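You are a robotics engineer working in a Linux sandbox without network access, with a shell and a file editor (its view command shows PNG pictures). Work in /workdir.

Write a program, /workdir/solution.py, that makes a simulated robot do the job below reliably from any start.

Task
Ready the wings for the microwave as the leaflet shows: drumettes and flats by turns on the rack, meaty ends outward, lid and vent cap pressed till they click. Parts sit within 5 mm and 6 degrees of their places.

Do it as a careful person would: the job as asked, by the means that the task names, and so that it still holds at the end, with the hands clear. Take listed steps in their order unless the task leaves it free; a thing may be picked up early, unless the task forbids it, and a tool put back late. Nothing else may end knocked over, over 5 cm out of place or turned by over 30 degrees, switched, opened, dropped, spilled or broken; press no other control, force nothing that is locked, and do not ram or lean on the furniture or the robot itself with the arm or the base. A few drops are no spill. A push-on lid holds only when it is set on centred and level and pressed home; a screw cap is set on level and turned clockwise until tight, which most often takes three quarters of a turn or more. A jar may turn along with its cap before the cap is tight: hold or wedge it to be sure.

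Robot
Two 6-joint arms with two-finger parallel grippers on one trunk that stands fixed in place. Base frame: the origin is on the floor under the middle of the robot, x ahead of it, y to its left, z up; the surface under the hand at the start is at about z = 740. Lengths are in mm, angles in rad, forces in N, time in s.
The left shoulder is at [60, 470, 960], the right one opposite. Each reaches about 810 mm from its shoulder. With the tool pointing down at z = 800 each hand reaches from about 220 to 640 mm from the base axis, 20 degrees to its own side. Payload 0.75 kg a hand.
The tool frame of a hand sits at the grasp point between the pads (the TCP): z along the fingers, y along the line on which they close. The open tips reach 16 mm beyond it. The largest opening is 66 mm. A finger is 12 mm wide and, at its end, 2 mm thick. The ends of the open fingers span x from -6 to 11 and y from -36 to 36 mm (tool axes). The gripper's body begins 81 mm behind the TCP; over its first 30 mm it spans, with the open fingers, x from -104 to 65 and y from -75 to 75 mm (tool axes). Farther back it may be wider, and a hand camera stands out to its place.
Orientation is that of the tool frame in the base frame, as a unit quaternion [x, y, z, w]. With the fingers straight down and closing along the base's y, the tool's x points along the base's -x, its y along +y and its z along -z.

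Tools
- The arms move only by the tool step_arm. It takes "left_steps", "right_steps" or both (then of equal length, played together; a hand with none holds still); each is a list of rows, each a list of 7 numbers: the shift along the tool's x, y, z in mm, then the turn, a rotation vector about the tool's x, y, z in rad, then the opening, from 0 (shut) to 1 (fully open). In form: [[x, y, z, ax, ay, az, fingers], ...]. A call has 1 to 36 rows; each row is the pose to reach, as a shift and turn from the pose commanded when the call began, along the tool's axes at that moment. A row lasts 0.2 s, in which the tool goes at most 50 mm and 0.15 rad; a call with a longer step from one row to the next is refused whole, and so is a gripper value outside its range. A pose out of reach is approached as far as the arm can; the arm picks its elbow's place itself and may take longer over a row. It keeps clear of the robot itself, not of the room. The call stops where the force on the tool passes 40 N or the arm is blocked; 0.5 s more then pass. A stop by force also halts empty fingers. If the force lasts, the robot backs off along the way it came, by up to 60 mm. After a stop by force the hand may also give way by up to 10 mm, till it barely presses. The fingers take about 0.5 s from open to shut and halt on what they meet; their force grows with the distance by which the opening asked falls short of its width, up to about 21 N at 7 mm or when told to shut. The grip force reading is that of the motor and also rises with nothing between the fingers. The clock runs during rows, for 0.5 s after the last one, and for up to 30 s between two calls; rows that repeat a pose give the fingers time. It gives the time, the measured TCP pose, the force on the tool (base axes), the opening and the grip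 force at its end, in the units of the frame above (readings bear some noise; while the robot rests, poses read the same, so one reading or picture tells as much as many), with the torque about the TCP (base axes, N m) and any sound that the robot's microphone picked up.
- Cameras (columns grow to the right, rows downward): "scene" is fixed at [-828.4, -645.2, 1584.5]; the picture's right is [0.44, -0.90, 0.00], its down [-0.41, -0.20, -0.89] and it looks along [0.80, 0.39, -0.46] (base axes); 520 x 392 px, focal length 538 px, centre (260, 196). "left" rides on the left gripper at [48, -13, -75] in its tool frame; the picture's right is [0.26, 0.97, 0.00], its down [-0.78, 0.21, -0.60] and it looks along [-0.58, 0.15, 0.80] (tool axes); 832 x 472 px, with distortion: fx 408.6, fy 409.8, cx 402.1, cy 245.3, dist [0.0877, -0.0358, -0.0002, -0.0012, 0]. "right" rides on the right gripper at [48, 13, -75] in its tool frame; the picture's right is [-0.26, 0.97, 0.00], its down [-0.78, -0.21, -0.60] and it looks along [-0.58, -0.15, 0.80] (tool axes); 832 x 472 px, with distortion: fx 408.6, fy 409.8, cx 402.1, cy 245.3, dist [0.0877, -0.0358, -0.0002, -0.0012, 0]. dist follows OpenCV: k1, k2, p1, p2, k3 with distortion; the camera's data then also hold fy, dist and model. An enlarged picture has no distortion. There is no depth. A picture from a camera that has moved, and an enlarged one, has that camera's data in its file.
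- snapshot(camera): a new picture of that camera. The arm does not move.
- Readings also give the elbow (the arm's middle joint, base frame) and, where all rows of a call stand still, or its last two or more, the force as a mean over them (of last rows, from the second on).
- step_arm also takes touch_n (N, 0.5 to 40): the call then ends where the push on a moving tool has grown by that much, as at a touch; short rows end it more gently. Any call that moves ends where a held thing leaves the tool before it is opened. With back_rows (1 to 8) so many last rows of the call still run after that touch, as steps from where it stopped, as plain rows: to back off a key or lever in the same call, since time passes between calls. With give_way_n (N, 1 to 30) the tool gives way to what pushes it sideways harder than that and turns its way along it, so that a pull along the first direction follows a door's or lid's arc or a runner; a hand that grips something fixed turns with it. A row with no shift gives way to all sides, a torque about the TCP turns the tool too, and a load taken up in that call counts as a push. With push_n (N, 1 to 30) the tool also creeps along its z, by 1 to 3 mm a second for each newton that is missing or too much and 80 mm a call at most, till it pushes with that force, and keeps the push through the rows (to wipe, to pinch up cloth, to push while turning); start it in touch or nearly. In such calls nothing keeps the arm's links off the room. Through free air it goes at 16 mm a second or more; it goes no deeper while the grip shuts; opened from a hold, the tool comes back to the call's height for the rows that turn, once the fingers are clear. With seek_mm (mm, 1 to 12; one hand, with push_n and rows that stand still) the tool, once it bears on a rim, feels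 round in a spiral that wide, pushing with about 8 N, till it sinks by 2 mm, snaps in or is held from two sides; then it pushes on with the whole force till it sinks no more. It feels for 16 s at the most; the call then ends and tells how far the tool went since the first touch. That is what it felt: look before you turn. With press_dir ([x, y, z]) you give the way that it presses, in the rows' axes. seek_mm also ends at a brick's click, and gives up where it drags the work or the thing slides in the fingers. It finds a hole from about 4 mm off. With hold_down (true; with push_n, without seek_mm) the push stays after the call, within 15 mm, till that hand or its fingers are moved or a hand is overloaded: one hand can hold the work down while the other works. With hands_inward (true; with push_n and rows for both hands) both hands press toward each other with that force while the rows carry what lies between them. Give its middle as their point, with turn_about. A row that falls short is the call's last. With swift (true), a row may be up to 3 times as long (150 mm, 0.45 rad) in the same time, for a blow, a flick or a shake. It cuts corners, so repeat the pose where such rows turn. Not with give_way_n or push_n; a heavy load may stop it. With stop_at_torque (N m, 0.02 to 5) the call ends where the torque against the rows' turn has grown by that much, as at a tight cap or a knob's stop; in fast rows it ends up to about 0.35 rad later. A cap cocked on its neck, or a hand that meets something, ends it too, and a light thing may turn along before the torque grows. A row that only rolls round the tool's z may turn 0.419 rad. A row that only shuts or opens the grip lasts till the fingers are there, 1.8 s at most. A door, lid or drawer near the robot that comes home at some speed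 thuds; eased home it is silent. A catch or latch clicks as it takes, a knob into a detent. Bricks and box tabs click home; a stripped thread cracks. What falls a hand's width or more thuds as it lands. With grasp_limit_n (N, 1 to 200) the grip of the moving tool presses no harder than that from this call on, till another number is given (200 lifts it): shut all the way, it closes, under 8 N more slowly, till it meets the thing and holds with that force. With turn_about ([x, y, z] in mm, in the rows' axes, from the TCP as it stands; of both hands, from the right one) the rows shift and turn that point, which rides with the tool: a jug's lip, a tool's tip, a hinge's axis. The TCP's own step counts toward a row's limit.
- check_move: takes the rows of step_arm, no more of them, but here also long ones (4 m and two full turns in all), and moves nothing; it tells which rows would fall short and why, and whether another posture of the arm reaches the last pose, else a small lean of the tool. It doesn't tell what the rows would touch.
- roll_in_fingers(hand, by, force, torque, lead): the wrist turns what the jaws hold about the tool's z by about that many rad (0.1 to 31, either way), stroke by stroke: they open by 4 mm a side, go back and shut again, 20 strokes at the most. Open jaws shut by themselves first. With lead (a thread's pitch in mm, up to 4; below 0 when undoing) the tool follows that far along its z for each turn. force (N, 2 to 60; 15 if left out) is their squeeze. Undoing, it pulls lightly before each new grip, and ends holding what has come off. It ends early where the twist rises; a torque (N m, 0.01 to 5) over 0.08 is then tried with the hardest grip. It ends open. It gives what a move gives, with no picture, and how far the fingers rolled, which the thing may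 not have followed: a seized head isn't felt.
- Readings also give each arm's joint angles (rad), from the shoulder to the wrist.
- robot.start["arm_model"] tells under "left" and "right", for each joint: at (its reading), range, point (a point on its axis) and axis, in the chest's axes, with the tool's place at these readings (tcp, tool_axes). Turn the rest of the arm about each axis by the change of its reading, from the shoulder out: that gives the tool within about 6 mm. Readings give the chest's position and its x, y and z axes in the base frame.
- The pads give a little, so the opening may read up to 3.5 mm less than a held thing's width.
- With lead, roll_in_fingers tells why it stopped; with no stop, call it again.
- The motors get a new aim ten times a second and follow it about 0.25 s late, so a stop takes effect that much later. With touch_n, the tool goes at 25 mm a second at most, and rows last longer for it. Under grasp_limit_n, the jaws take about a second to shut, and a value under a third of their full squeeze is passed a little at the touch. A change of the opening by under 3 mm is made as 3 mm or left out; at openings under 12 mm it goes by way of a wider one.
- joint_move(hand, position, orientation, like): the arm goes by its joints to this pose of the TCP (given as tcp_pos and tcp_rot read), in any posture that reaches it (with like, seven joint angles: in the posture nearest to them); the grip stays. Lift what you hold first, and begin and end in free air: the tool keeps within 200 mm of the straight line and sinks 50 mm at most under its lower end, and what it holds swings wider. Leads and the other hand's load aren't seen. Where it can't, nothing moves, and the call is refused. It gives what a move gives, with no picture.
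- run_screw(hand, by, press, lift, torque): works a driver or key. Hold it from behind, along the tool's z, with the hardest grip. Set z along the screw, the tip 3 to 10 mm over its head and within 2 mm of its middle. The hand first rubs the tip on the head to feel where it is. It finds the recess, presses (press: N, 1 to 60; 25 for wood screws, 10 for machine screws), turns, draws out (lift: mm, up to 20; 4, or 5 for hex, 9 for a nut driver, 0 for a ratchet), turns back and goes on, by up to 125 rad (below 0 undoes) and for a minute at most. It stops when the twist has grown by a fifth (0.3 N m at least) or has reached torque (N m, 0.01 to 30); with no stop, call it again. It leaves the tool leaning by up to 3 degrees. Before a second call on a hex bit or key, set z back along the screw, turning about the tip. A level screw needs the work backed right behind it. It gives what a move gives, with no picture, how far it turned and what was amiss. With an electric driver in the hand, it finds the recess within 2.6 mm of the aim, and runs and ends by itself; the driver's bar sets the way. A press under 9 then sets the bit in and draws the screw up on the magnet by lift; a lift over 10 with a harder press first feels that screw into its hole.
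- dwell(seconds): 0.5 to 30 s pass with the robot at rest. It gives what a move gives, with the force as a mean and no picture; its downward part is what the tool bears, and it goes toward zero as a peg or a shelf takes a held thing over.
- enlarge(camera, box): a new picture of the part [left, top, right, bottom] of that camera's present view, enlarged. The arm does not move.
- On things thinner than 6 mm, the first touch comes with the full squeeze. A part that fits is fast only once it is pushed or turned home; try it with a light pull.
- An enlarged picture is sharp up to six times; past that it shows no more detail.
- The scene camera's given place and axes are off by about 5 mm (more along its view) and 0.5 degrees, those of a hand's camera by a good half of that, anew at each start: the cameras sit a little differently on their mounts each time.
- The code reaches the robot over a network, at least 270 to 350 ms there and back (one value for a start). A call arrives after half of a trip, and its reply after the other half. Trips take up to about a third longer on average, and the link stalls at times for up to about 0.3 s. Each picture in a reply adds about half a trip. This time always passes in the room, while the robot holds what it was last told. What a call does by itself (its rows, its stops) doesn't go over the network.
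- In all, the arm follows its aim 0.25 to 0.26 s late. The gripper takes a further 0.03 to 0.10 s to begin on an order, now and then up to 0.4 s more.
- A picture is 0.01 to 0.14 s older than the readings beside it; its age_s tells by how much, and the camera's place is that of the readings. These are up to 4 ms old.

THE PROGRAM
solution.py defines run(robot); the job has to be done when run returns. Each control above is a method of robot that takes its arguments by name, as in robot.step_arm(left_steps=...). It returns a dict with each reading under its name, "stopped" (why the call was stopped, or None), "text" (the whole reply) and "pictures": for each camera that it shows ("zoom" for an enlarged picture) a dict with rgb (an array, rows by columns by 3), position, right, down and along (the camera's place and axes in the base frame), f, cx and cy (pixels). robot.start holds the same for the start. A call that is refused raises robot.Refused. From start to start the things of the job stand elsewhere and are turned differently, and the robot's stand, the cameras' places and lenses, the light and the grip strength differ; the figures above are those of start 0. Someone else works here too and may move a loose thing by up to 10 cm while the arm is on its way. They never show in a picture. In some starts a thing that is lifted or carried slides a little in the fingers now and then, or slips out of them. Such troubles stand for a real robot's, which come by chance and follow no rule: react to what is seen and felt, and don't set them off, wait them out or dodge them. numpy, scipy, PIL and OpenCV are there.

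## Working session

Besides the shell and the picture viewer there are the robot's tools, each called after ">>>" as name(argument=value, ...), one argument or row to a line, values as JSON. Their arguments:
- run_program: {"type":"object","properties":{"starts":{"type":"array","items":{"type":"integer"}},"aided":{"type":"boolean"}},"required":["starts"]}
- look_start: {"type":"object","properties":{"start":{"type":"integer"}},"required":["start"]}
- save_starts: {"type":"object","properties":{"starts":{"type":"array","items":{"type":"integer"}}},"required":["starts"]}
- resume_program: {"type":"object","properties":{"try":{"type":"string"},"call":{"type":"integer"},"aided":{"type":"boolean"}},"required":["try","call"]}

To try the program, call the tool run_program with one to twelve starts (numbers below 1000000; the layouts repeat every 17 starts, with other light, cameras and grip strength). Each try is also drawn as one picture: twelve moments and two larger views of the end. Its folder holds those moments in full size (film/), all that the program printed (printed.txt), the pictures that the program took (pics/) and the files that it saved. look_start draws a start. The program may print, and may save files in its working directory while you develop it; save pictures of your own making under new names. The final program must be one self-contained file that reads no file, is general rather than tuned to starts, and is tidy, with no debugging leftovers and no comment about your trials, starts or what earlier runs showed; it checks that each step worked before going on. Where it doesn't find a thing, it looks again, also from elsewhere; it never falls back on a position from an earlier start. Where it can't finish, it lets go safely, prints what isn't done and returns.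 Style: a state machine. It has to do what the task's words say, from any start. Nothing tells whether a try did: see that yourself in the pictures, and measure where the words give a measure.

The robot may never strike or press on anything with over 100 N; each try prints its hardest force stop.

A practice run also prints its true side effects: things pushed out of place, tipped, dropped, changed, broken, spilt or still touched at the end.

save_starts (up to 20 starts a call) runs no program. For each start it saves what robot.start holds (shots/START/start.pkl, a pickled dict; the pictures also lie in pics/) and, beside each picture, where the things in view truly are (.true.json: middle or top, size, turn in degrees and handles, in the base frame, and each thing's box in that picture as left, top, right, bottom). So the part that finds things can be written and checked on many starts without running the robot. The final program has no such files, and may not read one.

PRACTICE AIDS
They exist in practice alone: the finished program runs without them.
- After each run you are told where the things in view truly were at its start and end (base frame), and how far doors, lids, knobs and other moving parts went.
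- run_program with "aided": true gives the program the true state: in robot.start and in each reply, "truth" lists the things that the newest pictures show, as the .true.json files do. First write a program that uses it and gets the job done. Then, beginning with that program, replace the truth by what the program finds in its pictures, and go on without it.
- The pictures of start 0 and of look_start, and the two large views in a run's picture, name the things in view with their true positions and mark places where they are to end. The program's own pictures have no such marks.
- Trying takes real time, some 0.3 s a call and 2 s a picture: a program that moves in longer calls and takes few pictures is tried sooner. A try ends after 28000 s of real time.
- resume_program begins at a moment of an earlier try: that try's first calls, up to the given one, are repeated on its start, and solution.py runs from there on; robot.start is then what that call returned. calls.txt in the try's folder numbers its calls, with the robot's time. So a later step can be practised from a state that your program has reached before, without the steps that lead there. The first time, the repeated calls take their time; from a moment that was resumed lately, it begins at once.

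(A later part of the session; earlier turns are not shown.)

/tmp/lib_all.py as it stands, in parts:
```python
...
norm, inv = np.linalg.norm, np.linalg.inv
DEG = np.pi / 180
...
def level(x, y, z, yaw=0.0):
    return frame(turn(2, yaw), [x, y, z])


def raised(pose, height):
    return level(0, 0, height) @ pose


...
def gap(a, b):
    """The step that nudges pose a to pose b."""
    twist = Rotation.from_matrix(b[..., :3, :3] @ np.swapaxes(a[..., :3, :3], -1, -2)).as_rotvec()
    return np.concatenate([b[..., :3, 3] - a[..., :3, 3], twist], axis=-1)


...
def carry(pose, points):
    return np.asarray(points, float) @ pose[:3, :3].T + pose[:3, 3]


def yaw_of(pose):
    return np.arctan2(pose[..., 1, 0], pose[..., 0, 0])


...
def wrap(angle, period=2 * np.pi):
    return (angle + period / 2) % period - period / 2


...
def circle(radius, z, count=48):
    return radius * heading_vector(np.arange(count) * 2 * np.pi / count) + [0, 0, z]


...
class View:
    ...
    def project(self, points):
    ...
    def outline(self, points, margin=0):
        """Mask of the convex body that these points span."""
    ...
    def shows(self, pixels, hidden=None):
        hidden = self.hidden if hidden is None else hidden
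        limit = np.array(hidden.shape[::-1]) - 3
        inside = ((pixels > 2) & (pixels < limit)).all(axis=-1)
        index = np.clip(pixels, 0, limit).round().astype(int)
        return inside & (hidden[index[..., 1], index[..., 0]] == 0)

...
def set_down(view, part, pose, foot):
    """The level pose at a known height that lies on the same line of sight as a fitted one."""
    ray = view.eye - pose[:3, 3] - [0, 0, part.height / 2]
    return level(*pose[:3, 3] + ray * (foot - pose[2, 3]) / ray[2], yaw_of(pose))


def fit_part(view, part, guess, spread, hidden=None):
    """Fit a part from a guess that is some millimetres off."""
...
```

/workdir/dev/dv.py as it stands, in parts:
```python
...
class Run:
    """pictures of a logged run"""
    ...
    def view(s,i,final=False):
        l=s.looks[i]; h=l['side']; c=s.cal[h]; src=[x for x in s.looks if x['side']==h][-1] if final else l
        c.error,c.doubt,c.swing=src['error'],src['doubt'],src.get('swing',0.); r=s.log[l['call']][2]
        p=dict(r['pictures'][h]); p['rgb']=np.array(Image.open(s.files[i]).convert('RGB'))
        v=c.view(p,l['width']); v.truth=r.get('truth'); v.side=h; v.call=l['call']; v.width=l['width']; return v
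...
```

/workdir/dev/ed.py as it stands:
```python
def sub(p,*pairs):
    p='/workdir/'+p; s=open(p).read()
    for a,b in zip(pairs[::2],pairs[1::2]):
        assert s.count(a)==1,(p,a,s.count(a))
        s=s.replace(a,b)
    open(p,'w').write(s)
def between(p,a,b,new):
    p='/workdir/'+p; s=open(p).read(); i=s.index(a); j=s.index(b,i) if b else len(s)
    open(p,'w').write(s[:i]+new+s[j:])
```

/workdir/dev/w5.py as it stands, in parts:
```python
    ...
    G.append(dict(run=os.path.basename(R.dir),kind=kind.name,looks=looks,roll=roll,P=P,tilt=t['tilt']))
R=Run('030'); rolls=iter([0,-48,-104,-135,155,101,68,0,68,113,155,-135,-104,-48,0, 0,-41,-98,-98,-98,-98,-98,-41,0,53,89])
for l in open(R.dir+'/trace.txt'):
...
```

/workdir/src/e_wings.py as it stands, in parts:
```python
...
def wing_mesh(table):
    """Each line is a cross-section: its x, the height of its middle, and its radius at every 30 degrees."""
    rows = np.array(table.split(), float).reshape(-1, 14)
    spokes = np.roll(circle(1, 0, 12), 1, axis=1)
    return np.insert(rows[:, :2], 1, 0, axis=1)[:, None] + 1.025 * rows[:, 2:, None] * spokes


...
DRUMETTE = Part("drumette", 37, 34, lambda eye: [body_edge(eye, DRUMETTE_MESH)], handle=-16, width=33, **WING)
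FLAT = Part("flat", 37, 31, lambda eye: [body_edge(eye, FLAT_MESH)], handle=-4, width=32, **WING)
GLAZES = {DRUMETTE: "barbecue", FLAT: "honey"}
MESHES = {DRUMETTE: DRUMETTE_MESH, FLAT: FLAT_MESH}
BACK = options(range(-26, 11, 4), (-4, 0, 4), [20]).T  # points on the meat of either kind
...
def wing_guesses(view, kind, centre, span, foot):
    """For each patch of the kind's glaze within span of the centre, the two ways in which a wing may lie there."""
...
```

```bash
cd /workdir; sed -i 's/-41,-98,-98,/-41,-98,-98,-98,/' dev/w5.py; python3 dev/w5.py; export OMP_NUM_THREADS=1; (time python3 dev/w6.py drumette 16 > /tmp/d.txt 2>&1) 2>&1 | grep real & python3 dev/w6.py flat 16 > /tmp/f.txt 2>&1; wait; cat /tmp/d.txt /tmp/f.txt
```

```text
[('f', 0, 0), ('f', -48, 48), ('f', -104, 104), ('f', -135, 135), ('f', 155, 155), ('f', 101, 101), ('f', 68, 68), ('f', 0, 0), ('f', 68, 68), ('f', 113, 113), ('f', 155, 155), ('f', -135, 135), ('f', -104, 104), ('f', -48, 48), ('f', 0, 0), ('d', 0, 0), ('d', -41, 41), ('d', -98, 98), ('d', -98, 98), ('d', -98, 98), ('d', -98, 98), ('d', -98, 98), ('d', -98, 98), ('d', -41, 41), ('d', 0, 0), ('d', 53, 53), ('d', 89, 89), ('d', 89, 89), ('d', 53, 53), ('d', 0, 0), ('d', -98, 98), ('d', -98, 98), ('d', -98, 98), ('d', 0, 0), ('d', 53, 53), ('d', 53, 53), ('d', 53, 53), ('d', 0, 0), ('d', 0, 0), ('d', 0, 0), ('d', 0, 0), ('f', 0, 0), ('f', 0, 0), ('f', 0, 0), ('f', 0, 0)]
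real	0m24.848s
0 8337 mad 0.81 share 0.49 [-36.24  35.6 ]
3 8235 mad 0.35 share 0.82 [-36.43  35.78]
6 8163 mad 0.30 share 0.86 [-36.43  35.94]
9 8098 mad 0.27 share 0.89 [-36.47  36.03]
12 7762 mad 0.24 share 0.88 [-36.47  36.13]
15 7756 mad 0.23 share 0.88 [-36.5   36.17]
18 7282 mad 0.21 share 0.85 [-36.52  36.19]
21 7278 mad 0.20 share 0.85 [-36.51  36.2 ]
[-36.51 -17.13   0.  ] [36.2  17.79 34.75]
-41 [ 0.1   0.22 -0.  ] rpy [-40.53   3.66 -19.49] low -0.6
-98 [0.15 0.15 0.01] rpy [-98.25   6.39 -21.54] low -1.4
-98 [ 0.06  0.07 -0.  ] rpy [-98.15   6.23 -22.13] low -1.5
-98 [-0.09  0.29 -0.  ] rpy [-97.85   6.31 -21.44] low -1.5
-98 [-0.04  0.15 -0.02] rpy [-98.37   6.4  -16.64] low -1.4
-98 [0.07 0.05 0.  ] rpy [-98.4    6.47 -17.82] low -1.4
-98 [0.03 0.04 0.01] rpy [-98.22   6.39 -17.34] low -1.4
-41 [ 0.07  0.06 -0.01] rpy [-40.26   3.37 -13.22] low -0.7
53 [ 0.17  0.38 -0.03] rpy [ 54.12   4.41 -14.55] low -0.4
89 [ 0.04  0.57 -0.05] rpy [ 88.77   9.91 -18.28] low 0.1
89 [-0.01 -0.09 -0.06] rpy [87.73  7.75  7.72] low -0.5
53 [-0.16 -0.05 -0.03] rpy [53.18  3.61  7.06] low -0.5
-98 [ 0.11 -0.13 -0.05] rpy [-97.62   3.84  29.34] low -2.4
-98 [ 0.13 -0.13 -0.05] rpy [-96.87   4.2   51.22] low -2.4
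-98 [ 0.1  -0.   -0.04] rpy [-96.58   4.45  60.57] low -2.3
53 [-0.21  0.01 -0.03] rpy [53.18  2.76 31.93] low -0.7
53 [-0.03 -0.01 -0.02] rpy [ 53.67   3.55 -14.12] low -0.5
53 [-0.08 -0.08 -0.04] rpy [53.07  3.39  3.26] low -0.6
0 6796 mad 0.97 share 0.43 [-36.76  35.03]
3 6753 mad 0.36 share 0.81 [-36.97  35.53]
6 6698 mad 0.29 share 0.88 [-37.07  35.71]
9 6660 mad 0.26 share 0.91 [-37.19  35.8 ]
12 6358 mad 0.23 share 0.90 [-37.26  35.9 ]
15 6439 mad 0.23 share 0.91 [-37.33  35.95]
18 6081 mad 0.20 share 0.88 [-37.41  35.95]
21 6136 mad 0.20 share 0.88 [-37.44  35.96]
[-37.44 -16.83   0.  ] [35.96 17.1  31.54]
-48 [ 0.13  0.13 -0.09] rpy [-47.55  -3.56 -21.35] low 0.2
-104 [0.1  0.02 0.02] rpy [-104.31    3.08  -18.11] low -1.2
-135 [ 0.09  0.21 -0.04] rpy [-135.08   13.6   -20.86] low -1.5
155 [ 0.08  0.41 -0.03] rpy [153.36   3.5  -32.25] low -1.0
101 [ 0.12  0.64 -0.07] rpy [100.12   7.27 -24.51] low 0.4
68 [ 0.29  0.44 -0.08] rpy [ 67.46   2.89 -23.97] low -0.9
68 [ 0.16  0.46 -0.1 ] rpy [ 67.62   2.91 -20.03] low -1.0
113 [ 0.1   0.51 -0.03] rpy [110.82 -13.63 -14.86] low -1.6
155 [ 0.28  0.29 -0.02] rpy [154.42   3.75 -27.07] low -1.0
-135 [ 0.21  0.18 -0.03] rpy [-136.23   13.8   -17.97] low -1.5
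-104 [ 0.02  0.13 -0.01] rpy [-104.3     2.99  -10.23] low -1.3
-48 [ 0.    0.09 -0.07] rpy [-47.59  -3.49 -18.9 ] low 0.2
```

```bash
cd /workdir; cat > dev/w7.py <<'E'
import pickle,numpy as np
exec(open('/workdir/dev/ed.py').read())
def table(n):
    X,AX,rad,P=pickle.load(open('/workdir/dev/mesh2_%s_16_17.pkl'%n,'rb'))
    return '\n'.join('    %5.1f %4.1f'%(x,a)+''.join(' %4.1f'%v for v in r) for x,a,r in zip(X,AX,rad))
between('src/e_wings.py','def wing_mesh','WING = dict(','''def wing_mesh(table):
    """Each line is a cross-section: its x, the height of its middle, and its radius in sixteen directions."""
    rows = np.array(table.split(), float).reshape(-1, 18)
    spokes = np.roll(circle(1, 0, 16), 1, axis=1)
    mesh = np.insert(rows[:, :2], 1, 0, axis=1)[:, None] + rows[:, 2:, None] * spokes
    return np.maximum(mesh, [-np.inf, -np.inf, 0])


# The meaty end of a wing lies at -x; its origin is in the middle of its flat underside.
DRUMETTE_MESH = wing_mesh("""
%s""")
FLAT_MESH = wing_mesh("""
%s""")

'''%(table('drumette'),table('flat')))
E
cp src/e_wings.py /tmp/e_wings_old.py; python3 dev/w7.py; sed -n 1,52p src/e_wings.py
cat > dev/w8.py <<'E'
# upright wings in logged runs: share, errors, best rolled share, fill
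exec(open('/workdir/dev/dv.py').read())
rows=[]
def fill(v,lie,pose):
    m=cv2.erode(v.outline(carry(pose,MESHES[lie][2:12].reshape(-1,3))),np.ones((3,3)))&(1-v.hidden)
    return (v.cues[GLAZES[kind]][m>0]>0).mean() if m.sum() else 0
for run in sys.argv[1:]:
    R=Run(run)
    for i in range(0,len(R),2):
        v=R.view(i)
        if v.width<60 or not v.truth or any(t['name']=='splash cover' and t['centre'][2]>795 for t in v.truth): continue
        for t in v.truth:
            kind=DRUMETTE if 'drumette' in t['name'] else FLAT if 'wing flat' in t['name'] else None
            if kind is None or t['tilt']>3: continue
            P=level(*t['centre'][:2],t['foot_top_z'][0],t['yaw']*DEG)
            if not v.shows(v.project(carry(P,BACK))).all(): continue
            gs=[g for g in wing_guesses(v,kind,P[:3,3],25,744)]
            if not gs: continue
            g=[raised(p,P[2,3]-744) for p in gs[0]]
            fs=sorted((fit_part(v,kind,p,[6,6,1.5,.03,.03,.25],v.hidden) for p in g),key=lambda f:f.share); f=fs[1]; p=set_down(v,kind,f.pose,P[2,3])
            rows.append([kind is FLAT,P[2,3],norm(v.eye-P[:3,3]),f.share,f.share-fs[0].share,*gap(P,p)[[0,1]],np.degrees(wrap(yaw_of(p)-yaw_of(P))),fill(v,kind,p),i,f.count])
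A=np.array(rows)
for k in (0,1):
  for z in (744,749):
    for lo,hi in ((0,220),(220,400),(400,900)):
        m=A[(A[:,0]==k)&(abs(A[:,1]-z)<2)&(A[:,2]>lo)&(A[:,2]<=hi)]
        if len(m): ok=abs(m[:,7])<30; print(k,z,lo,len(m),'share',np.percentile(m[:,3],[2,10,50]),'sure',np.percentile(m[:,4],[2,10,50]),'flips',(~ok).sum(),'yaw %.1f+-%.1f'%(m[ok,7].mean(),m[ok,7].std()),'fill',np.percentile(m[:,8],[0,2,10,50]))
E
export OMP_NUM_THREADS=1; python3 dev/w8.py 025_start30 025_start33 024_start27 > /tmp/1.txt & python3 dev/w8.py 025_start32 025_start47 024_start28 > /tmp/2.txt; wait; cat /tmp/1.txt /tmp/2.txt
```

```text
# ---------------------------------------------------------------- the wings' shapes

def wing_mesh(table):
    """Each line is a cross-section: its x, the height of its middle, and its radius in sixteen directions."""
    rows = np.array(table.split(), float).reshape(-1, 18)
    spokes = np.roll(circle(1, 0, 16), 1, axis=1)
    mesh = np.insert(rows[:, :2], 1, 0, axis=1)[:, None] + rows[:, 2:, None] * spokes
    return np.maximum(mesh, [-np.inf, -np.inf, 0])


# The meaty end of a wing lies at -x; its origin is in the middle of its flat underside.
DRUMETTE_MESH = wing_mesh("""
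    -36.5 14.0  2.0  1.0  1.0  1.0  1.0  1.0  1.0  1.3  2.2  4.1  7.1  9.9 11.0  9.0  6.6  3.9
    -35.3 14.2  6.3  4.6  3.6  3.3  3.4  3.9  4.5  5.2  6.3  7.6  9.4 11.4 13.0 11.7 10.6  8.8
    -32.7 14.7  9.3  8.5  8.1  7.7  7.7  8.2  8.3  9.3 11.1 13.3 13.7 13.9 15.0 15.3 13.3 11.0
    -29.0 15.4 14.0 14.9 14.3 12.5 12.5 14.1 13.0 12.3 13.3 15.7 15.8 15.9 17.3 18.3 17.2 14.6
    -24.0 16.3 16.2 15.3 14.4 13.4 13.5 15.1 15.2 13.9 14.4 16.6 17.2 17.9 19.0 19.8 19.6 18.4
    -18.0 16.7 16.8 16.3 16.5 16.9 18.0 17.3 17.3 15.9 14.9 15.9 17.7 18.4 19.2 20.0 20.2 19.3
    -12.0 15.8 15.4 16.3 17.1 17.5 18.9 18.6 17.9 16.7 17.1 17.8 17.1 16.9 18.4 19.3 18.3 16.8
     -6.0 14.9 14.4 15.7 15.7 15.6 17.1 16.3 16.4 14.7 14.7 16.3 16.1 15.8 17.2 18.3 17.1 15.1
      0.0 14.0 11.8 12.5 13.7 13.4 14.7 14.7 14.0 12.3 12.0 12.1 13.2 14.6 15.3 16.0 15.3 12.8
      6.0 12.8  9.8  9.2  9.9 10.8 11.7 11.9 12.0 10.6 10.6 10.8 10.9 10.8 11.5 12.6 11.8 10.3
     12.0 11.6  8.1  8.6  8.6  8.8  8.2  8.5  9.1  8.2  8.1  8.7  9.6 10.7 10.9  9.7 10.2  8.7
     18.0 10.4  6.2  6.5  7.1  7.3  8.0  7.3  7.3  7.4  7.5  8.1  9.2  9.6  9.6  9.2  9.0  7.1
     24.0 10.0  7.3  7.5  8.3  8.5  8.2  7.8  7.6  7.0  7.2  7.6  8.1  7.9  8.4  9.2  8.3  7.5
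     29.0 10.0  9.9 10.7 12.3 14.6 13.1 12.8 11.7  9.5  9.4 10.0  9.7  9.8  9.7 10.8 10.5  9.6
     32.6 10.0  9.0  9.6 10.5 12.4 12.3 11.0 10.6  8.9  8.7  9.5  9.6  9.3 10.2 11.1 10.2  9.0
     35.1 10.0  5.7  6.0  6.6  7.6  8.6  8.1  8.1  6.8  6.3  6.8  7.4  8.3  9.3 10.3  8.2  6.3
     36.2 10.0  2.5  2.4  2.7  3.5  4.5  4.8  4.7  3.8  3.5  3.9  5.2  6.8  8.5  8.0  5.4  3.4""")
FLAT_MESH = wing_mesh("""
    -37.4  9.0  1.0  1.0  1.0  1.0  1.0  1.7  2.9  4.4  5.6  5.3  4.5  4.0  3.6  3.0  2.1  1.3
    -36.0  9.2  3.8  3.4  3.2  3.0  3.0  3.5  4.8  6.9  8.3  8.1  7.8  8.1  7.4  6.6  6.0  4.7
    -33.0  9.9  7.4  6.9  7.0  6.7  6.0  5.8  6.3  7.4  8.9  9.5 10.1 11.0 10.7  9.9  9.8  8.9
    -29.0 10.9 10.7 10.7 10.6 10.4 10.1  9.4  9.1  9.7 11.2 12.4 13.6 13.8 13.4 13.0 12.5 11.1
    -24.0 12.1 13.1 14.1 13.6 12.8 13.0 12.5 11.4 11.3 11.7 14.0 15.6 15.8 15.1 14.1 13.0 12.6
    -18.0 13.2 14.9 15.8 16.3 15.8 16.3 16.4 14.0 13.2 13.7 15.3 16.5 16.6 16.0 15.2 14.4 14.3
    -12.0 13.8 17.1 16.3 16.3 16.8 17.2 17.1 15.1 14.6 15.8 16.0 16.4 16.8 16.8 16.7 16.6 16.8
     -6.0 14.4 16.2 16.9 15.8 15.7 16.0 16.3 15.4 15.1 16.5 16.0 16.7 17.6 17.8 17.6 16.9 16.3
      0.0 15.0 15.7 16.6 17.0 17.2 16.3 15.0 14.7 15.6 16.8 16.3 17.9 18.7 18.8 18.4 17.3 16.6
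      6.0 14.7 15.0 15.4 17.1 17.6 16.8 15.4 15.8 16.4 16.2 17.3 18.0 19.0 19.4 19.4 18.6 16.6
     12.0 14.4 15.2 13.8 13.5 14.1 14.4 14.9 14.1 13.9 14.9 16.2 18.2 19.0 19.2 19.1 18.0 16.9
     18.0 14.1 16.1 14.1 13.2 12.4 12.0 11.8 12.0 12.5 14.4 15.6 17.1 17.8 18.0 18.0 17.5 16.5
     24.0 13.3 13.9 13.3 12.3 11.7 11.5 11.8 12.1 12.1 13.7 14.9 15.8 15.9 16.1 16.0 15.3 13.9
     29.0 12.4 11.8 10.8 10.8 10.8 10.3 10.2 10.7 10.9 12.0 13.5 14.3 13.3 13.9 14.5 14.4 12.3
     32.5 11.7  8.8  7.6  7.3  7.2  6.8  6.7  7.1  7.9  9.2 11.1 11.9 11.8 12.3 12.9 12.4 10.5
     35.0 11.2  5.4  3.7  3.0  2.7  2.7  2.7  2.9  3.6  5.0  7.4  9.7 10.0 10.6 11.5 10.3  7.9
     36.0 11.0  2.1  1.0  1.0  1.0  1.0  1.0  1.0  1.0  2.4  4.9  7.6  8.6  9.8 10.0  7.5  4.5""")

WING = dict(roughness=0.8, squeeze=5, tips=11, seat=TABLE + 9, entry=9)
DRUMETTE = Part("drumette", 37, 34, lambda eye: [body_edge(eye, DRUMETTE_MESH)], handle=-16, width=33, **WING)
0 744 0 7 share [0.66 0.67 0.73] sure [0.3  0.33 0.47] flips 0 yaw -0.2+-0.3 fill [0.78 0.78 0.79 0.84]
0 744 220 13 share [0.62 0.64 0.73] sure [0.25 0.28 0.43] flips 0 yaw 0.1+-0.4 fill [0.75 0.77 0.82 0.86]
0 744 400 19 share [0.45 0.66 0.78] sure [0.18 0.35 0.48] flips 1 yaw 0.3+-1.6 fill [0.59 0.6  0.71 0.84]
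0 749 0 4 share [0.57 0.57 0.63] sure [0.24 0.24 0.32] flips 0 yaw -1.0+-1.7 fill [0.8  0.8  0.8  0.87]
0 749 220 57 share [0.49 0.53 0.62] sure [0.11 0.15 0.27] flips 1 yaw -0.8+-0.8 fill [0.72 0.72 0.77 0.9 ]
1 744 0 10 share [0.65 0.76 0.82] sure [0.21 0.24 0.3 ] flips 0 yaw -0.9+-0.4 fill [0.94 0.94 0.95 0.96]
1 744 220 63 share [0.42 0.54 0.81] sure [0.04 0.21 0.33] flips 4 yaw 0.0+-2.2 fill [0.79 0.8  0.87 0.97]
1 744 400 31 share [0.29 0.39 0.63] sure [0.02 0.07 0.21] flips 4 yaw 2.2+-3.9 fill [0.76 0.77 0.82 0.96]
1 749 0 3 share [0.72 0.72 0.72] sure [0.26 0.26 0.27] flips 0 yaw 0.3+-0.3 fill [0.94 0.94 0.94 0.95]
1 749 220 16 share [0.57 0.58 0.66] sure [0.2  0.22 0.25] flips 0 yaw -0.1+-0.7 fill [0.89 0.89 0.92 0.98]
0 744 0 4 share [0.63 0.65 0.75] sure [0.44 0.46 0.54] flips 0 yaw 0.1+-0.3 fill [0.8  0.8  0.82 0.86]
0 744 220 15 share [0.4  0.61 0.75] sure [0.11 0.3  0.46] flips 1 yaw 0.3+-0.5 fill [0.67 0.68 0.74 0.85]
0 744 400 56 share [0.41 0.61 0.76] sure [0.02 0.26 0.45] flips 3 yaw 0.6+-3.4 fill [0.54 0.6  0.7  0.77]
0 749 0 5 share [0.6  0.62 0.73] sure [0.24 0.3  0.41] flips 0 yaw -0.0+-0.4 fill [0.79 0.8  0.84 0.9 ]
0 749 220 66 share [0.4  0.49 0.6 ] sure [0.02 0.1  0.29] flips 0 yaw -0.1+-3.6 fill [0.73 0.76 0.81 0.9 ]
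1 744 0 7 share [0.74 0.75 0.85] sure [0.23 0.25 0.42] flips 0 yaw -0.6+-0.7 fill [0.95 0.95 0.96 0.97]
1 744 220 57 share [0.44 0.51 0.81] sure [0.05 0.16 0.35] flips 2 yaw 0.3+-1.7 fill [0.77 0.78 0.82 0.97]
1 744 400 82 share [0.41 0.46 0.66] sure [0.02 0.06 0.23] flips 9 yaw 2.4+-5.1 fill [0.62 0.76 0.83 0.9 ]
1 749 0 3 share [0.68 0.69 0.74] sure [0.36 0.36 0.4 ] flips 0 yaw 0.2+-0.1 fill [0.94 0.94 0.94 0.94]
1 749 220 15 share [0.54 0.59 0.67] sure [0.17 0.24 0.35] flips 0 yaw -0.0+-0.6 fill [0.91 0.91 0.92 0.97]
```

```bash
cd /workdir; wc src/*.py; cat src/a_geometry.py src/b_camera.py src/c_shapes.py
```

```text
  166   845  6280 src/a_geometry.py
   83   537  4230 src/b_camera.py
   99   732  5456 src/c_shapes.py
  170  1234  8728 src/d_parts.py
  128  1216  7781 src/e_wings.py
   82   484  4052 src/f_calibration.py
  166   915  8480 src/g_arm.py
  204  1338 11251 src/h_bench.py
  254  1493 12608 src/i_hands.py
  273  1481 13276 src/j_job.py
 1625 10275 82142 total
"""Assemble the microwave wing platter as its leaflet shows.

Order: dish, rack, sauce pot, lid, drumettes, flats, cover, vent cap.
Lengths are in mm and angles in rad. A pose is a 4 x 4 matrix in the base frame.
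"""
import itertools
import re
from collections import Counter, namedtuple
from contextlib import suppress
from dataclasses import dataclass, replace

import cv2
import numpy as np
from scipy.ndimage import distance_transform_edt, map_coordinates
from scipy.optimize import least_squares
from scipy.spatial.transform import Rotation

norm, inv = np.linalg.norm, np.linalg.inv
DEG = np.pi / 180
TABLE = 740.0
FULL_OPENING = 66.0


class Setback(Exception):
    """A step did not work this time."""


def options(*ranges):
    """Every combination of the ranges' values, one array for each range."""
    return np.array(list(itertools.product(*ranges)), float).T


# ---------------------------------------------------------------- poses

def turn(axis, angle):
    """Rotation matrices about the x, y or z axis (0, 1, 2)."""
    i, j = (axis + 1) % 3, (axis + 2) % 3
    m = np.zeros(np.shape(angle) + (3, 3))
    m[..., axis, axis] = 1
    m[..., i, i] = m[..., j, j] = np.cos(angle)
    m[..., j, i] = np.sin(angle)
    m[..., i, j] = -np.sin(angle)
    return m


def frame(rot, pos):
    pose = np.zeros(np.broadcast_shapes(np.shape(rot)[:-2], np.shape(pos)[:-1]) + (4, 4))
    pose[..., :3, :3], pose[..., :3, 3], pose[..., 3, 3] = rot, pos, 1
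    return pose


def level(x, y, z, yaw=0.0):
    return frame(turn(2, yaw), [x, y, z])


def raised(pose, height):
    return level(0, 0, height) @ pose


def nudged(pose, step):
    """The pose shifted by step[:3] and turned about its own origin by step[3:] (base axes)."""
    return frame(Rotation.from_rotvec(step[3:]).as_matrix() @ pose[:3, :3], pose[:3, 3] + step[:3])


def gap(a, b):
    """The step that nudges pose a to pose b."""
    twist = Rotation.from_matrix(b[..., :3, :3] @ np.swapaxes(a[..., :3, :3], -1, -2)).as_rotvec()
    return np.concatenate([b[..., :3, 3] - a[..., :3, 3], twist], axis=-1)


def alike(a, b, distance, angle):
    step = gap(a, b)
    return norm(step[:3]) < distance and norm(step[3:]) < angle


def carry(pose, points):
    return np.asarray(points, float) @ pose[:3, :3].T + pose[:3, 3]


def yaw_of(pose):
    return np.arctan2(pose[..., 1, 0], pose[..., 0, 0])


def tilt_of(pose):
    return np.arccos(min(1.0, pose[2, 2]))


def heading_of(tool):
    """The direction that a hand's camera faces."""
    return np.arctan2(-tool[..., 0, 1], tool[..., 1, 1])


def apart(a, b):
    """The level distance between two poses."""
    return norm(a[..., :2, 3] - b[..., :2, 3], axis=-1)


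def wrap(angle, period=2 * np.pi):
    return (angle + period / 2) % period - period / 2


def heading_vector(angle):
    return np.stack([np.cos(angle), np.sin(angle), np.zeros_like(angle)], axis=-1)


def circle(radius, z, count=48):
    return radius * heading_vector(np.arange(count) * 2 * np.pi / count) + [0, 0, z]


def hand_rotation(heading, tilt=0.0, roll=0.0):
    """Fingers down with the camera facing the heading, then swung toward it by tilt and to its left by roll."""
    return turn(2, heading) @ turn(1, -tilt) @ turn(0, roll) @ np.diag([-1.0, 1.0, -1.0])


class Linkage:
    """Kinematics of an arm. Joints: waist, shoulder, elbow, forearm roll, wrist pitch, wrist roll."""
    LOW = np.array([-2.0, -0.9, 0.22, -1.6, 0.25, -3.0])
    HIGH = np.array([2.0, 1.405, 2.5, 1.6, 2.15, 3.0])
    EASE = np.array([0.2, 0.14, 0.4, 0.3, 0.2, 0.3])
    FLANGE = turn(1, np.pi / 2)

    def __init__(self, start, side):
        model = start["arm_model"][side]
        shoulder, elbow, wrist = np.array(model["point"])[[1, 3, 5]]
        self.shoulder = np.array(start["chest position"]) + shoulder @ np.array(start["chest axes"])
        self.upper, self.fore, self.hand = norm(elbow - shoulder), norm(wrist - elbow), norm(model["tcp"] - wrist)

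    def forward(self, joints):
        q = np.moveaxis(joints, -1, 0)
        upper = turn(2, q[0]) @ turn(1, q[1] - np.pi / 2)
        fore = upper @ turn(1, q[2])
        rot = fore @ turn(0, q[3]) @ turn(1, q[4]) @ turn(0, q[5]) @ self.FLANGE
        wrist = self.shoulder + self.upper * upper[..., 0] + self.fore * fore[..., 0]
        return frame(rot, wrist + self.hand * rot[..., 2])

    def wrist(self, pose):
        return pose[..., :3, 3] - self.hand * pose[..., :3, 2] - self.shoulder

    def inverse(self, pose):
        """Joint angles for tool poses; out of reach, the elbow comes out straight."""
        x, y, z = np.moveaxis(self.wrist(pose), -1, 0)
        bend = (x * x + y * y + z * z - self.upper ** 2 - self.fore ** 2) / (2 * self.upper * self.fore)
        elbow = np.arccos(np.clip(bend, -1, 1))
        waist = np.arctan2(y, x)
        shoulder = np.arctan2(np.hypot(x, y), z) - np.arctan2(self.fore * np.sin(elbow),
                                                              self.upper + self.fore * np.cos(elbow))
        fore = turn(2, waist) @ turn(1, shoulder + elbow - np.pi / 2)
        m = np.swapaxes(fore, -1, -2) @ pose[..., :3, :3] @ self.FLANGE.T
        return np.stack([waist, shoulder, elbow, np.arctan2(m[..., 1, 0], -m[..., 2, 0]),
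                         np.arccos(np.clip(m[..., 0, 0], -1, 1)), np.arctan2(m[..., 0, 1], m[..., 0, 2])], axis=-1)

    def way(self, first, last, shares):
        """Postures between two others, along which the wrist's reach and the tool's height change evenly."""
        shares = np.r_[0, 1, shares]
        joints = first + np.outer(shares, last - first)
        poses = self.forward(joints)
        now = np.column_stack([norm(self.wrist(poses)[:, :2], axis=1), poses[:, 2, 3]])
        out, up = (now[0] + np.outer(shares, now[1] - now[0]) - now).T
        poses[:, :3, 3] += out[:, None] * heading_vector(joints[:, 0]) + np.outer(up, [0, 0, 1])
        return self.inverse(poses[2:])

    def strain(self, joints):
        """A cost that rises as a joint nears the end of its range, and is infinite beyond it."""
        room = np.minimum(joints - self.LOW, self.HIGH - joints) / self.EASE
        cost = 2 * (np.maximum(0, 1 - room) ** 2).sum(axis=-1) + 0.02 * joints[..., 5] ** 2
        return np.where(room.min(axis=-1) > 0, cost, np.inf)


# ---------------------------------------------------------------- pictures

def camera_pose(picture):
    u, _, vt = np.linalg.svd(np.array([picture["right"], picture["down"], picture["along"]], float).T)
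    return frame(u @ vt, picture["position"])


def colour_classes(grey, red, warm, green):
    """Maps from -1 to 1 that tell how well each pixel has a named colour."""
    def within(cue, low, high, soft=2):
        return np.clip(np.minimum(cue - low, high - cue) / soft, -1, 1)

    mint = np.minimum(within(green, 6, 22), within(red, -32, -7))
    light = np.median(grey[mint > 0]) if (mint > 0).mean() > 0.03 else 128
    neutral = np.minimum(within(green, -9, 6), within(red, -7, 16))
    meat = within(warm, 27, 200, 4)
    return {"mint": mint,
            "barbecue": np.minimum(meat, within(red, 0.71 * warm, 0.93 * warm)),
            "honey": np.minimum(meat, within(red, 0.42 * warm, 0.71 * warm)),
            "black": np.minimum(neutral, within(grey, 0, 0.85 * light, 5)),
            "white": np.minimum(neutral, within(grey, 0.85 * light, 999, 5)),
            "lime": np.minimum(within(green, 24, 200, 4), within(red, -200, -20, 4)),
            "scarlet": np.minimum(within(red, 45, 200, 6), within(warm - red, -15, 7, 3)),
            "sauce": np.minimum(within(red, 35, 200, 6), within(warm - red, 5, 40, 3))}


class View:
    """A hand camera's picture, with the camera's pose and a mask of what is hidden."""

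    def __init__(self, picture, pose):
        self.pose, self.eye = pose, pose[:3, 3]
        self.focal = np.array([picture["f"], picture.get("fy", picture["f"])])
        self.centre = np.array([picture["cx"], picture["cy"]]) - 0.5
        self.distortion = np.array(picture.get("dist", np.zeros(5)), float)
        self.rgb = picture["rgb"]
        self.hidden = np.zeros(self.rgb.shape[:2], np.uint8)
        r, g, b = np.moveaxis(cv2.GaussianBlur(self.rgb.astype(np.float32), (0, 0), 0.8) + 12, -1, 0)
        total = r + g + b
        self.cues = {"grey": np.sqrt(total) * 6, "red": 200 * (r - g) / total, "warm": 200 * (r - b) / total,
                     "green": 200 * (g - (r + b) / 2) / total}
        self.cues.update(colour_classes(**self.cues), light=total / 6, redness=r - g, warmth=r - b,
                         greenness=g - (r + b) / 2)

    def project(self, points):
        x, y, z = np.moveaxis((np.asarray(points, float) - self.eye) @ self.pose[:3, :3], -1, 0)
        x, y = x / np.maximum(z, 1.0), y / np.maximum(z, 1.0)
        k1, k2, p1, p2, k3 = self.distortion
        r2 = np.minimum(x * x + y * y, 2.2)
        k = 1 + r2 * (k1 + r2 * (k2 + r2 * k3))
        near = r2 < 2.2
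        return np.stack([x * k + near * (2 * p1 * x * y + p2 * (r2 + 2 * x * x)),
                         y * k + near * (p1 * (r2 + 2 * y * y) + 2 * p2 * x * y)], -1) * self.focal + self.centre

    def outline(self, points, margin=0):
        """Mask of the convex body that these points span."""
        mask = np.zeros_like(self.hidden)
        ahead = (points - self.eye) @ self.pose[:3, 2] > 5
        if ahead.sum() > 2:
            hull = cv2.convexHull(np.clip(self.project(points[ahead]), -8000, 8000).round().astype(np.int32))
            cv2.fillConvexPoly(mask, hull, 1)
            if margin:
                cv2.polylines(mask, [hull], True, 1, 2 * margin)
        return mask

    def hide(self, points, margin=3):
        self.hidden |= self.outline(points, margin)

    def patches(self, colours, margin):
        """Mask of what has one of these colours."""
        mask = (np.max([self.cues[colour] for colour in colours], axis=0) > 0).astype(np.uint8)
        return cv2.dilate(cv2.morphologyEx(mask, cv2.MORPH_OPEN, np.ones((3, 3))), np.ones((2 * margin + 1,) * 2))

    def shows(self, pixels, hidden=None):
        hidden = self.hidden if hidden is None else hidden
        limit = np.array(hidden.shape[::-1]) - 3
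        inside = ((pixels > 2) & (pixels < limit)).all(axis=-1)
        index = np.clip(pixels, 0, limit).round().astype(int)
        return inside & (hidden[index[..., 1], index[..., 0]] == 0)

    def sample(self, cue, pixels):
        return map_coordinates(self.cues[cue], [pixels[..., 1], pixels[..., 0]], order=1, mode="nearest")


# ---------------------------------------------------------------- fitting edges to a picture

# An edge is a set of points with their tangents, the way across it, and how colour cues change that way
# (1: rises, -1: falls, 0: either).
Edge = namedtuple("Edge", "points along across cues")
Fit = namedtuple("Fit", "pose covariance share count")


# Stretches of a ring, by how much its outside faces the eye there.
WHOLE, NEAR, FAR = (-1, 1), (0.08, 1), (-1, 0)


def ring_edge(eye, radius, z, stretch=WHOLE, **cues):
    """A stretch of a level circle."""
    out = circle(1, 0, int(np.clip(400 * radius / norm(eye), 72, 300)))
    points = radius * out + [0, 0, z]
    facing = (out * (eye - points)).sum(axis=1) / norm(eye - points, axis=1)
    keep = (facing > stretch[0]) & (facing < stretch[1])
    return Edge(points[keep], np.cross([0, 0, 1], out[keep]), out[keep], cues)


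def wall_edge(eye, radius, bottom, top, **cues):
    """The two outlines of an upright cylinder."""
    spread = np.arccos(min(1.0, radius / max(1.0, norm(eye[:2]))))
    heights = np.linspace(bottom, top, 12)[1:-1] if spread > 0.5 else np.zeros(0)
    out = heading_vector(np.arctan2(eye[1], eye[0]) + np.repeat([-spread, spread], len(heights)))
    up = np.tile([0.0, 0, 1], (len(out), 1))
    return Edge(radius * out + up * np.tile(heights, 2)[:, None], up, out, cues)


def body_edge(eye, mesh):
    """The outline of a wing, given as a stack of cross-sections."""
    middle = mesh.mean(axis=(0, 1))
    distance = norm(middle - eye)
    ahead = (middle - eye) / distance
    plane = np.linalg.svd(ahead[None])[2][1:]
    depth = (mesh - eye) @ ahead
    flat = (mesh - eye) @ plane.T * (4 * distance / np.maximum(depth, 20))[..., None] + 300
    mask = np.zeros((600, 600), np.uint8)
    for pair in zip(flat, flat[1:]):
        cv2.fillConvexPoly(mask, cv2.convexHull(np.vstack(pair).round().astype(np.int32)), 1)
    line = cv2.findContours(mask, cv2.RETR_EXTERNAL, cv2.CHAIN_APPROX_NONE)[0][0][:, 0].astype(float)
    tangent = (np.roll(line, -7, axis=0) - np.roll(line, 7, axis=0))[::9]
    tangent /= norm(tangent, axis=1, keepdims=True) + 1e-9
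    nearest = np.argmin(norm(line[::9, None] - flat.reshape(-1, 2), axis=-1), axis=1)
    points = eye + (ahead + (line[::9] - 300) @ plane / (4 * distance)) * depth.ravel()[nearest, None]
    return Edge(points, tangent @ plane, (tangent[:, ::-1] * [-1, 1]) @ plane, {"warmth": -0.6, "light": 0})


def trace(view, pose, edges, reach, hidden):
    """Search across each edge for where the picture shows it: points, normals, found pixels, and which were found."""
    steps = np.arange(-reach - 1, reach + 1.01, 0.5)
    results = []
    for edge in edges:
        points = carry(pose, edge.points)
        pixels = view.project(points)
        keep = view.shows(pixels, hidden)
        points, pixels = points[keep], pixels[keep]
        along = view.project(points + 0.2 * edge.along[keep] @ pose[:3, :3].T) - pixels
        along /= norm(along, axis=1, keepdims=True) + 1e-9
        normal = along[:, ::-1] * [1, -1]
        across = view.project(points + 0.2 * edge.across[keep] @ pose[:3, :3].T) - pixels
        normal *= np.where((across * normal).sum(axis=1) < 0, -1, 1)[:, None]
        line = pixels[:, None] + steps[:, None] * normal[:, None]
        slope = 0
        for cue, sign in edge.cues.items():
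            profile = sum(view.sample(cue, line + k * along[:, None]) for k in (-1.5, 0, 1.5)) / 3
            change = profile[:, 2:] - profile[:, :-2]
            slope += sign * change if sign else abs(change)
        best = 1 + np.argmax(slope[:, 1:-1] / (1 + (steps[2:-2] / reach) ** 2), axis=1)
        before, peak, after = (slope[np.arange(len(best)), best + k] for k in (-1, 0, 1))
        between = np.clip(0.25 * (before - after) / np.minimum(before - 2 * peak + after, -1e-6), -0.5, 0.5)
        found = pixels + (steps[best + 1] + between)[:, None] * normal
        good = (peak > 1.2) & (peak >= 0.97 * np.maximum(before, after)) & view.shows(found, hidden)
        results.append((edge.points[keep], normal, found, good))
    return [np.concatenate(column) for column in zip(*results)]


def fit_edges(view, edges_from, pose, guess, spread, reaches, hidden, grain):
    """Refine a pose till the part's edges lie on the picture's. spread: how far it may lie from the guess."""
    prior = np.diag(1 / np.asarray(spread, float) ** 2)
    for reach in reaches:
        local, normal, found, good = trace(view, pose, edges_from(carry(inv(pose), view.eye)), reach, hidden)
        for _ in range(4):
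            points = carry(pose, local)
            pixels = view.project(points)
            miss = ((found - pixels) * normal).sum(axis=1)
            slope = np.stack([((view.project(points + 0.1 * e) - pixels) * normal).sum(axis=1) * 10
                              for e in np.eye(3)], axis=1)
            jacobian = np.hstack([slope, np.cross(points - pose[:3, 3], slope)])
            scale = max(0.6 * grain, reach / 4)
            weight = good / (scale ** 2 + miss ** 2) / (1 + good.sum() / 60)
            information = jacobian.T @ (weight[:, None] * jacobian)
            pose = nudged(pose, np.linalg.solve(information + prior,
                                                jacobian.T @ (weight * miss) - prior @ gap(guess, pose)))
    count = int((good & (abs(miss) < 1.2 * grain)).sum())
    return Fit(pose, inv(information + prior), count / max(1, len(good)), count)
```

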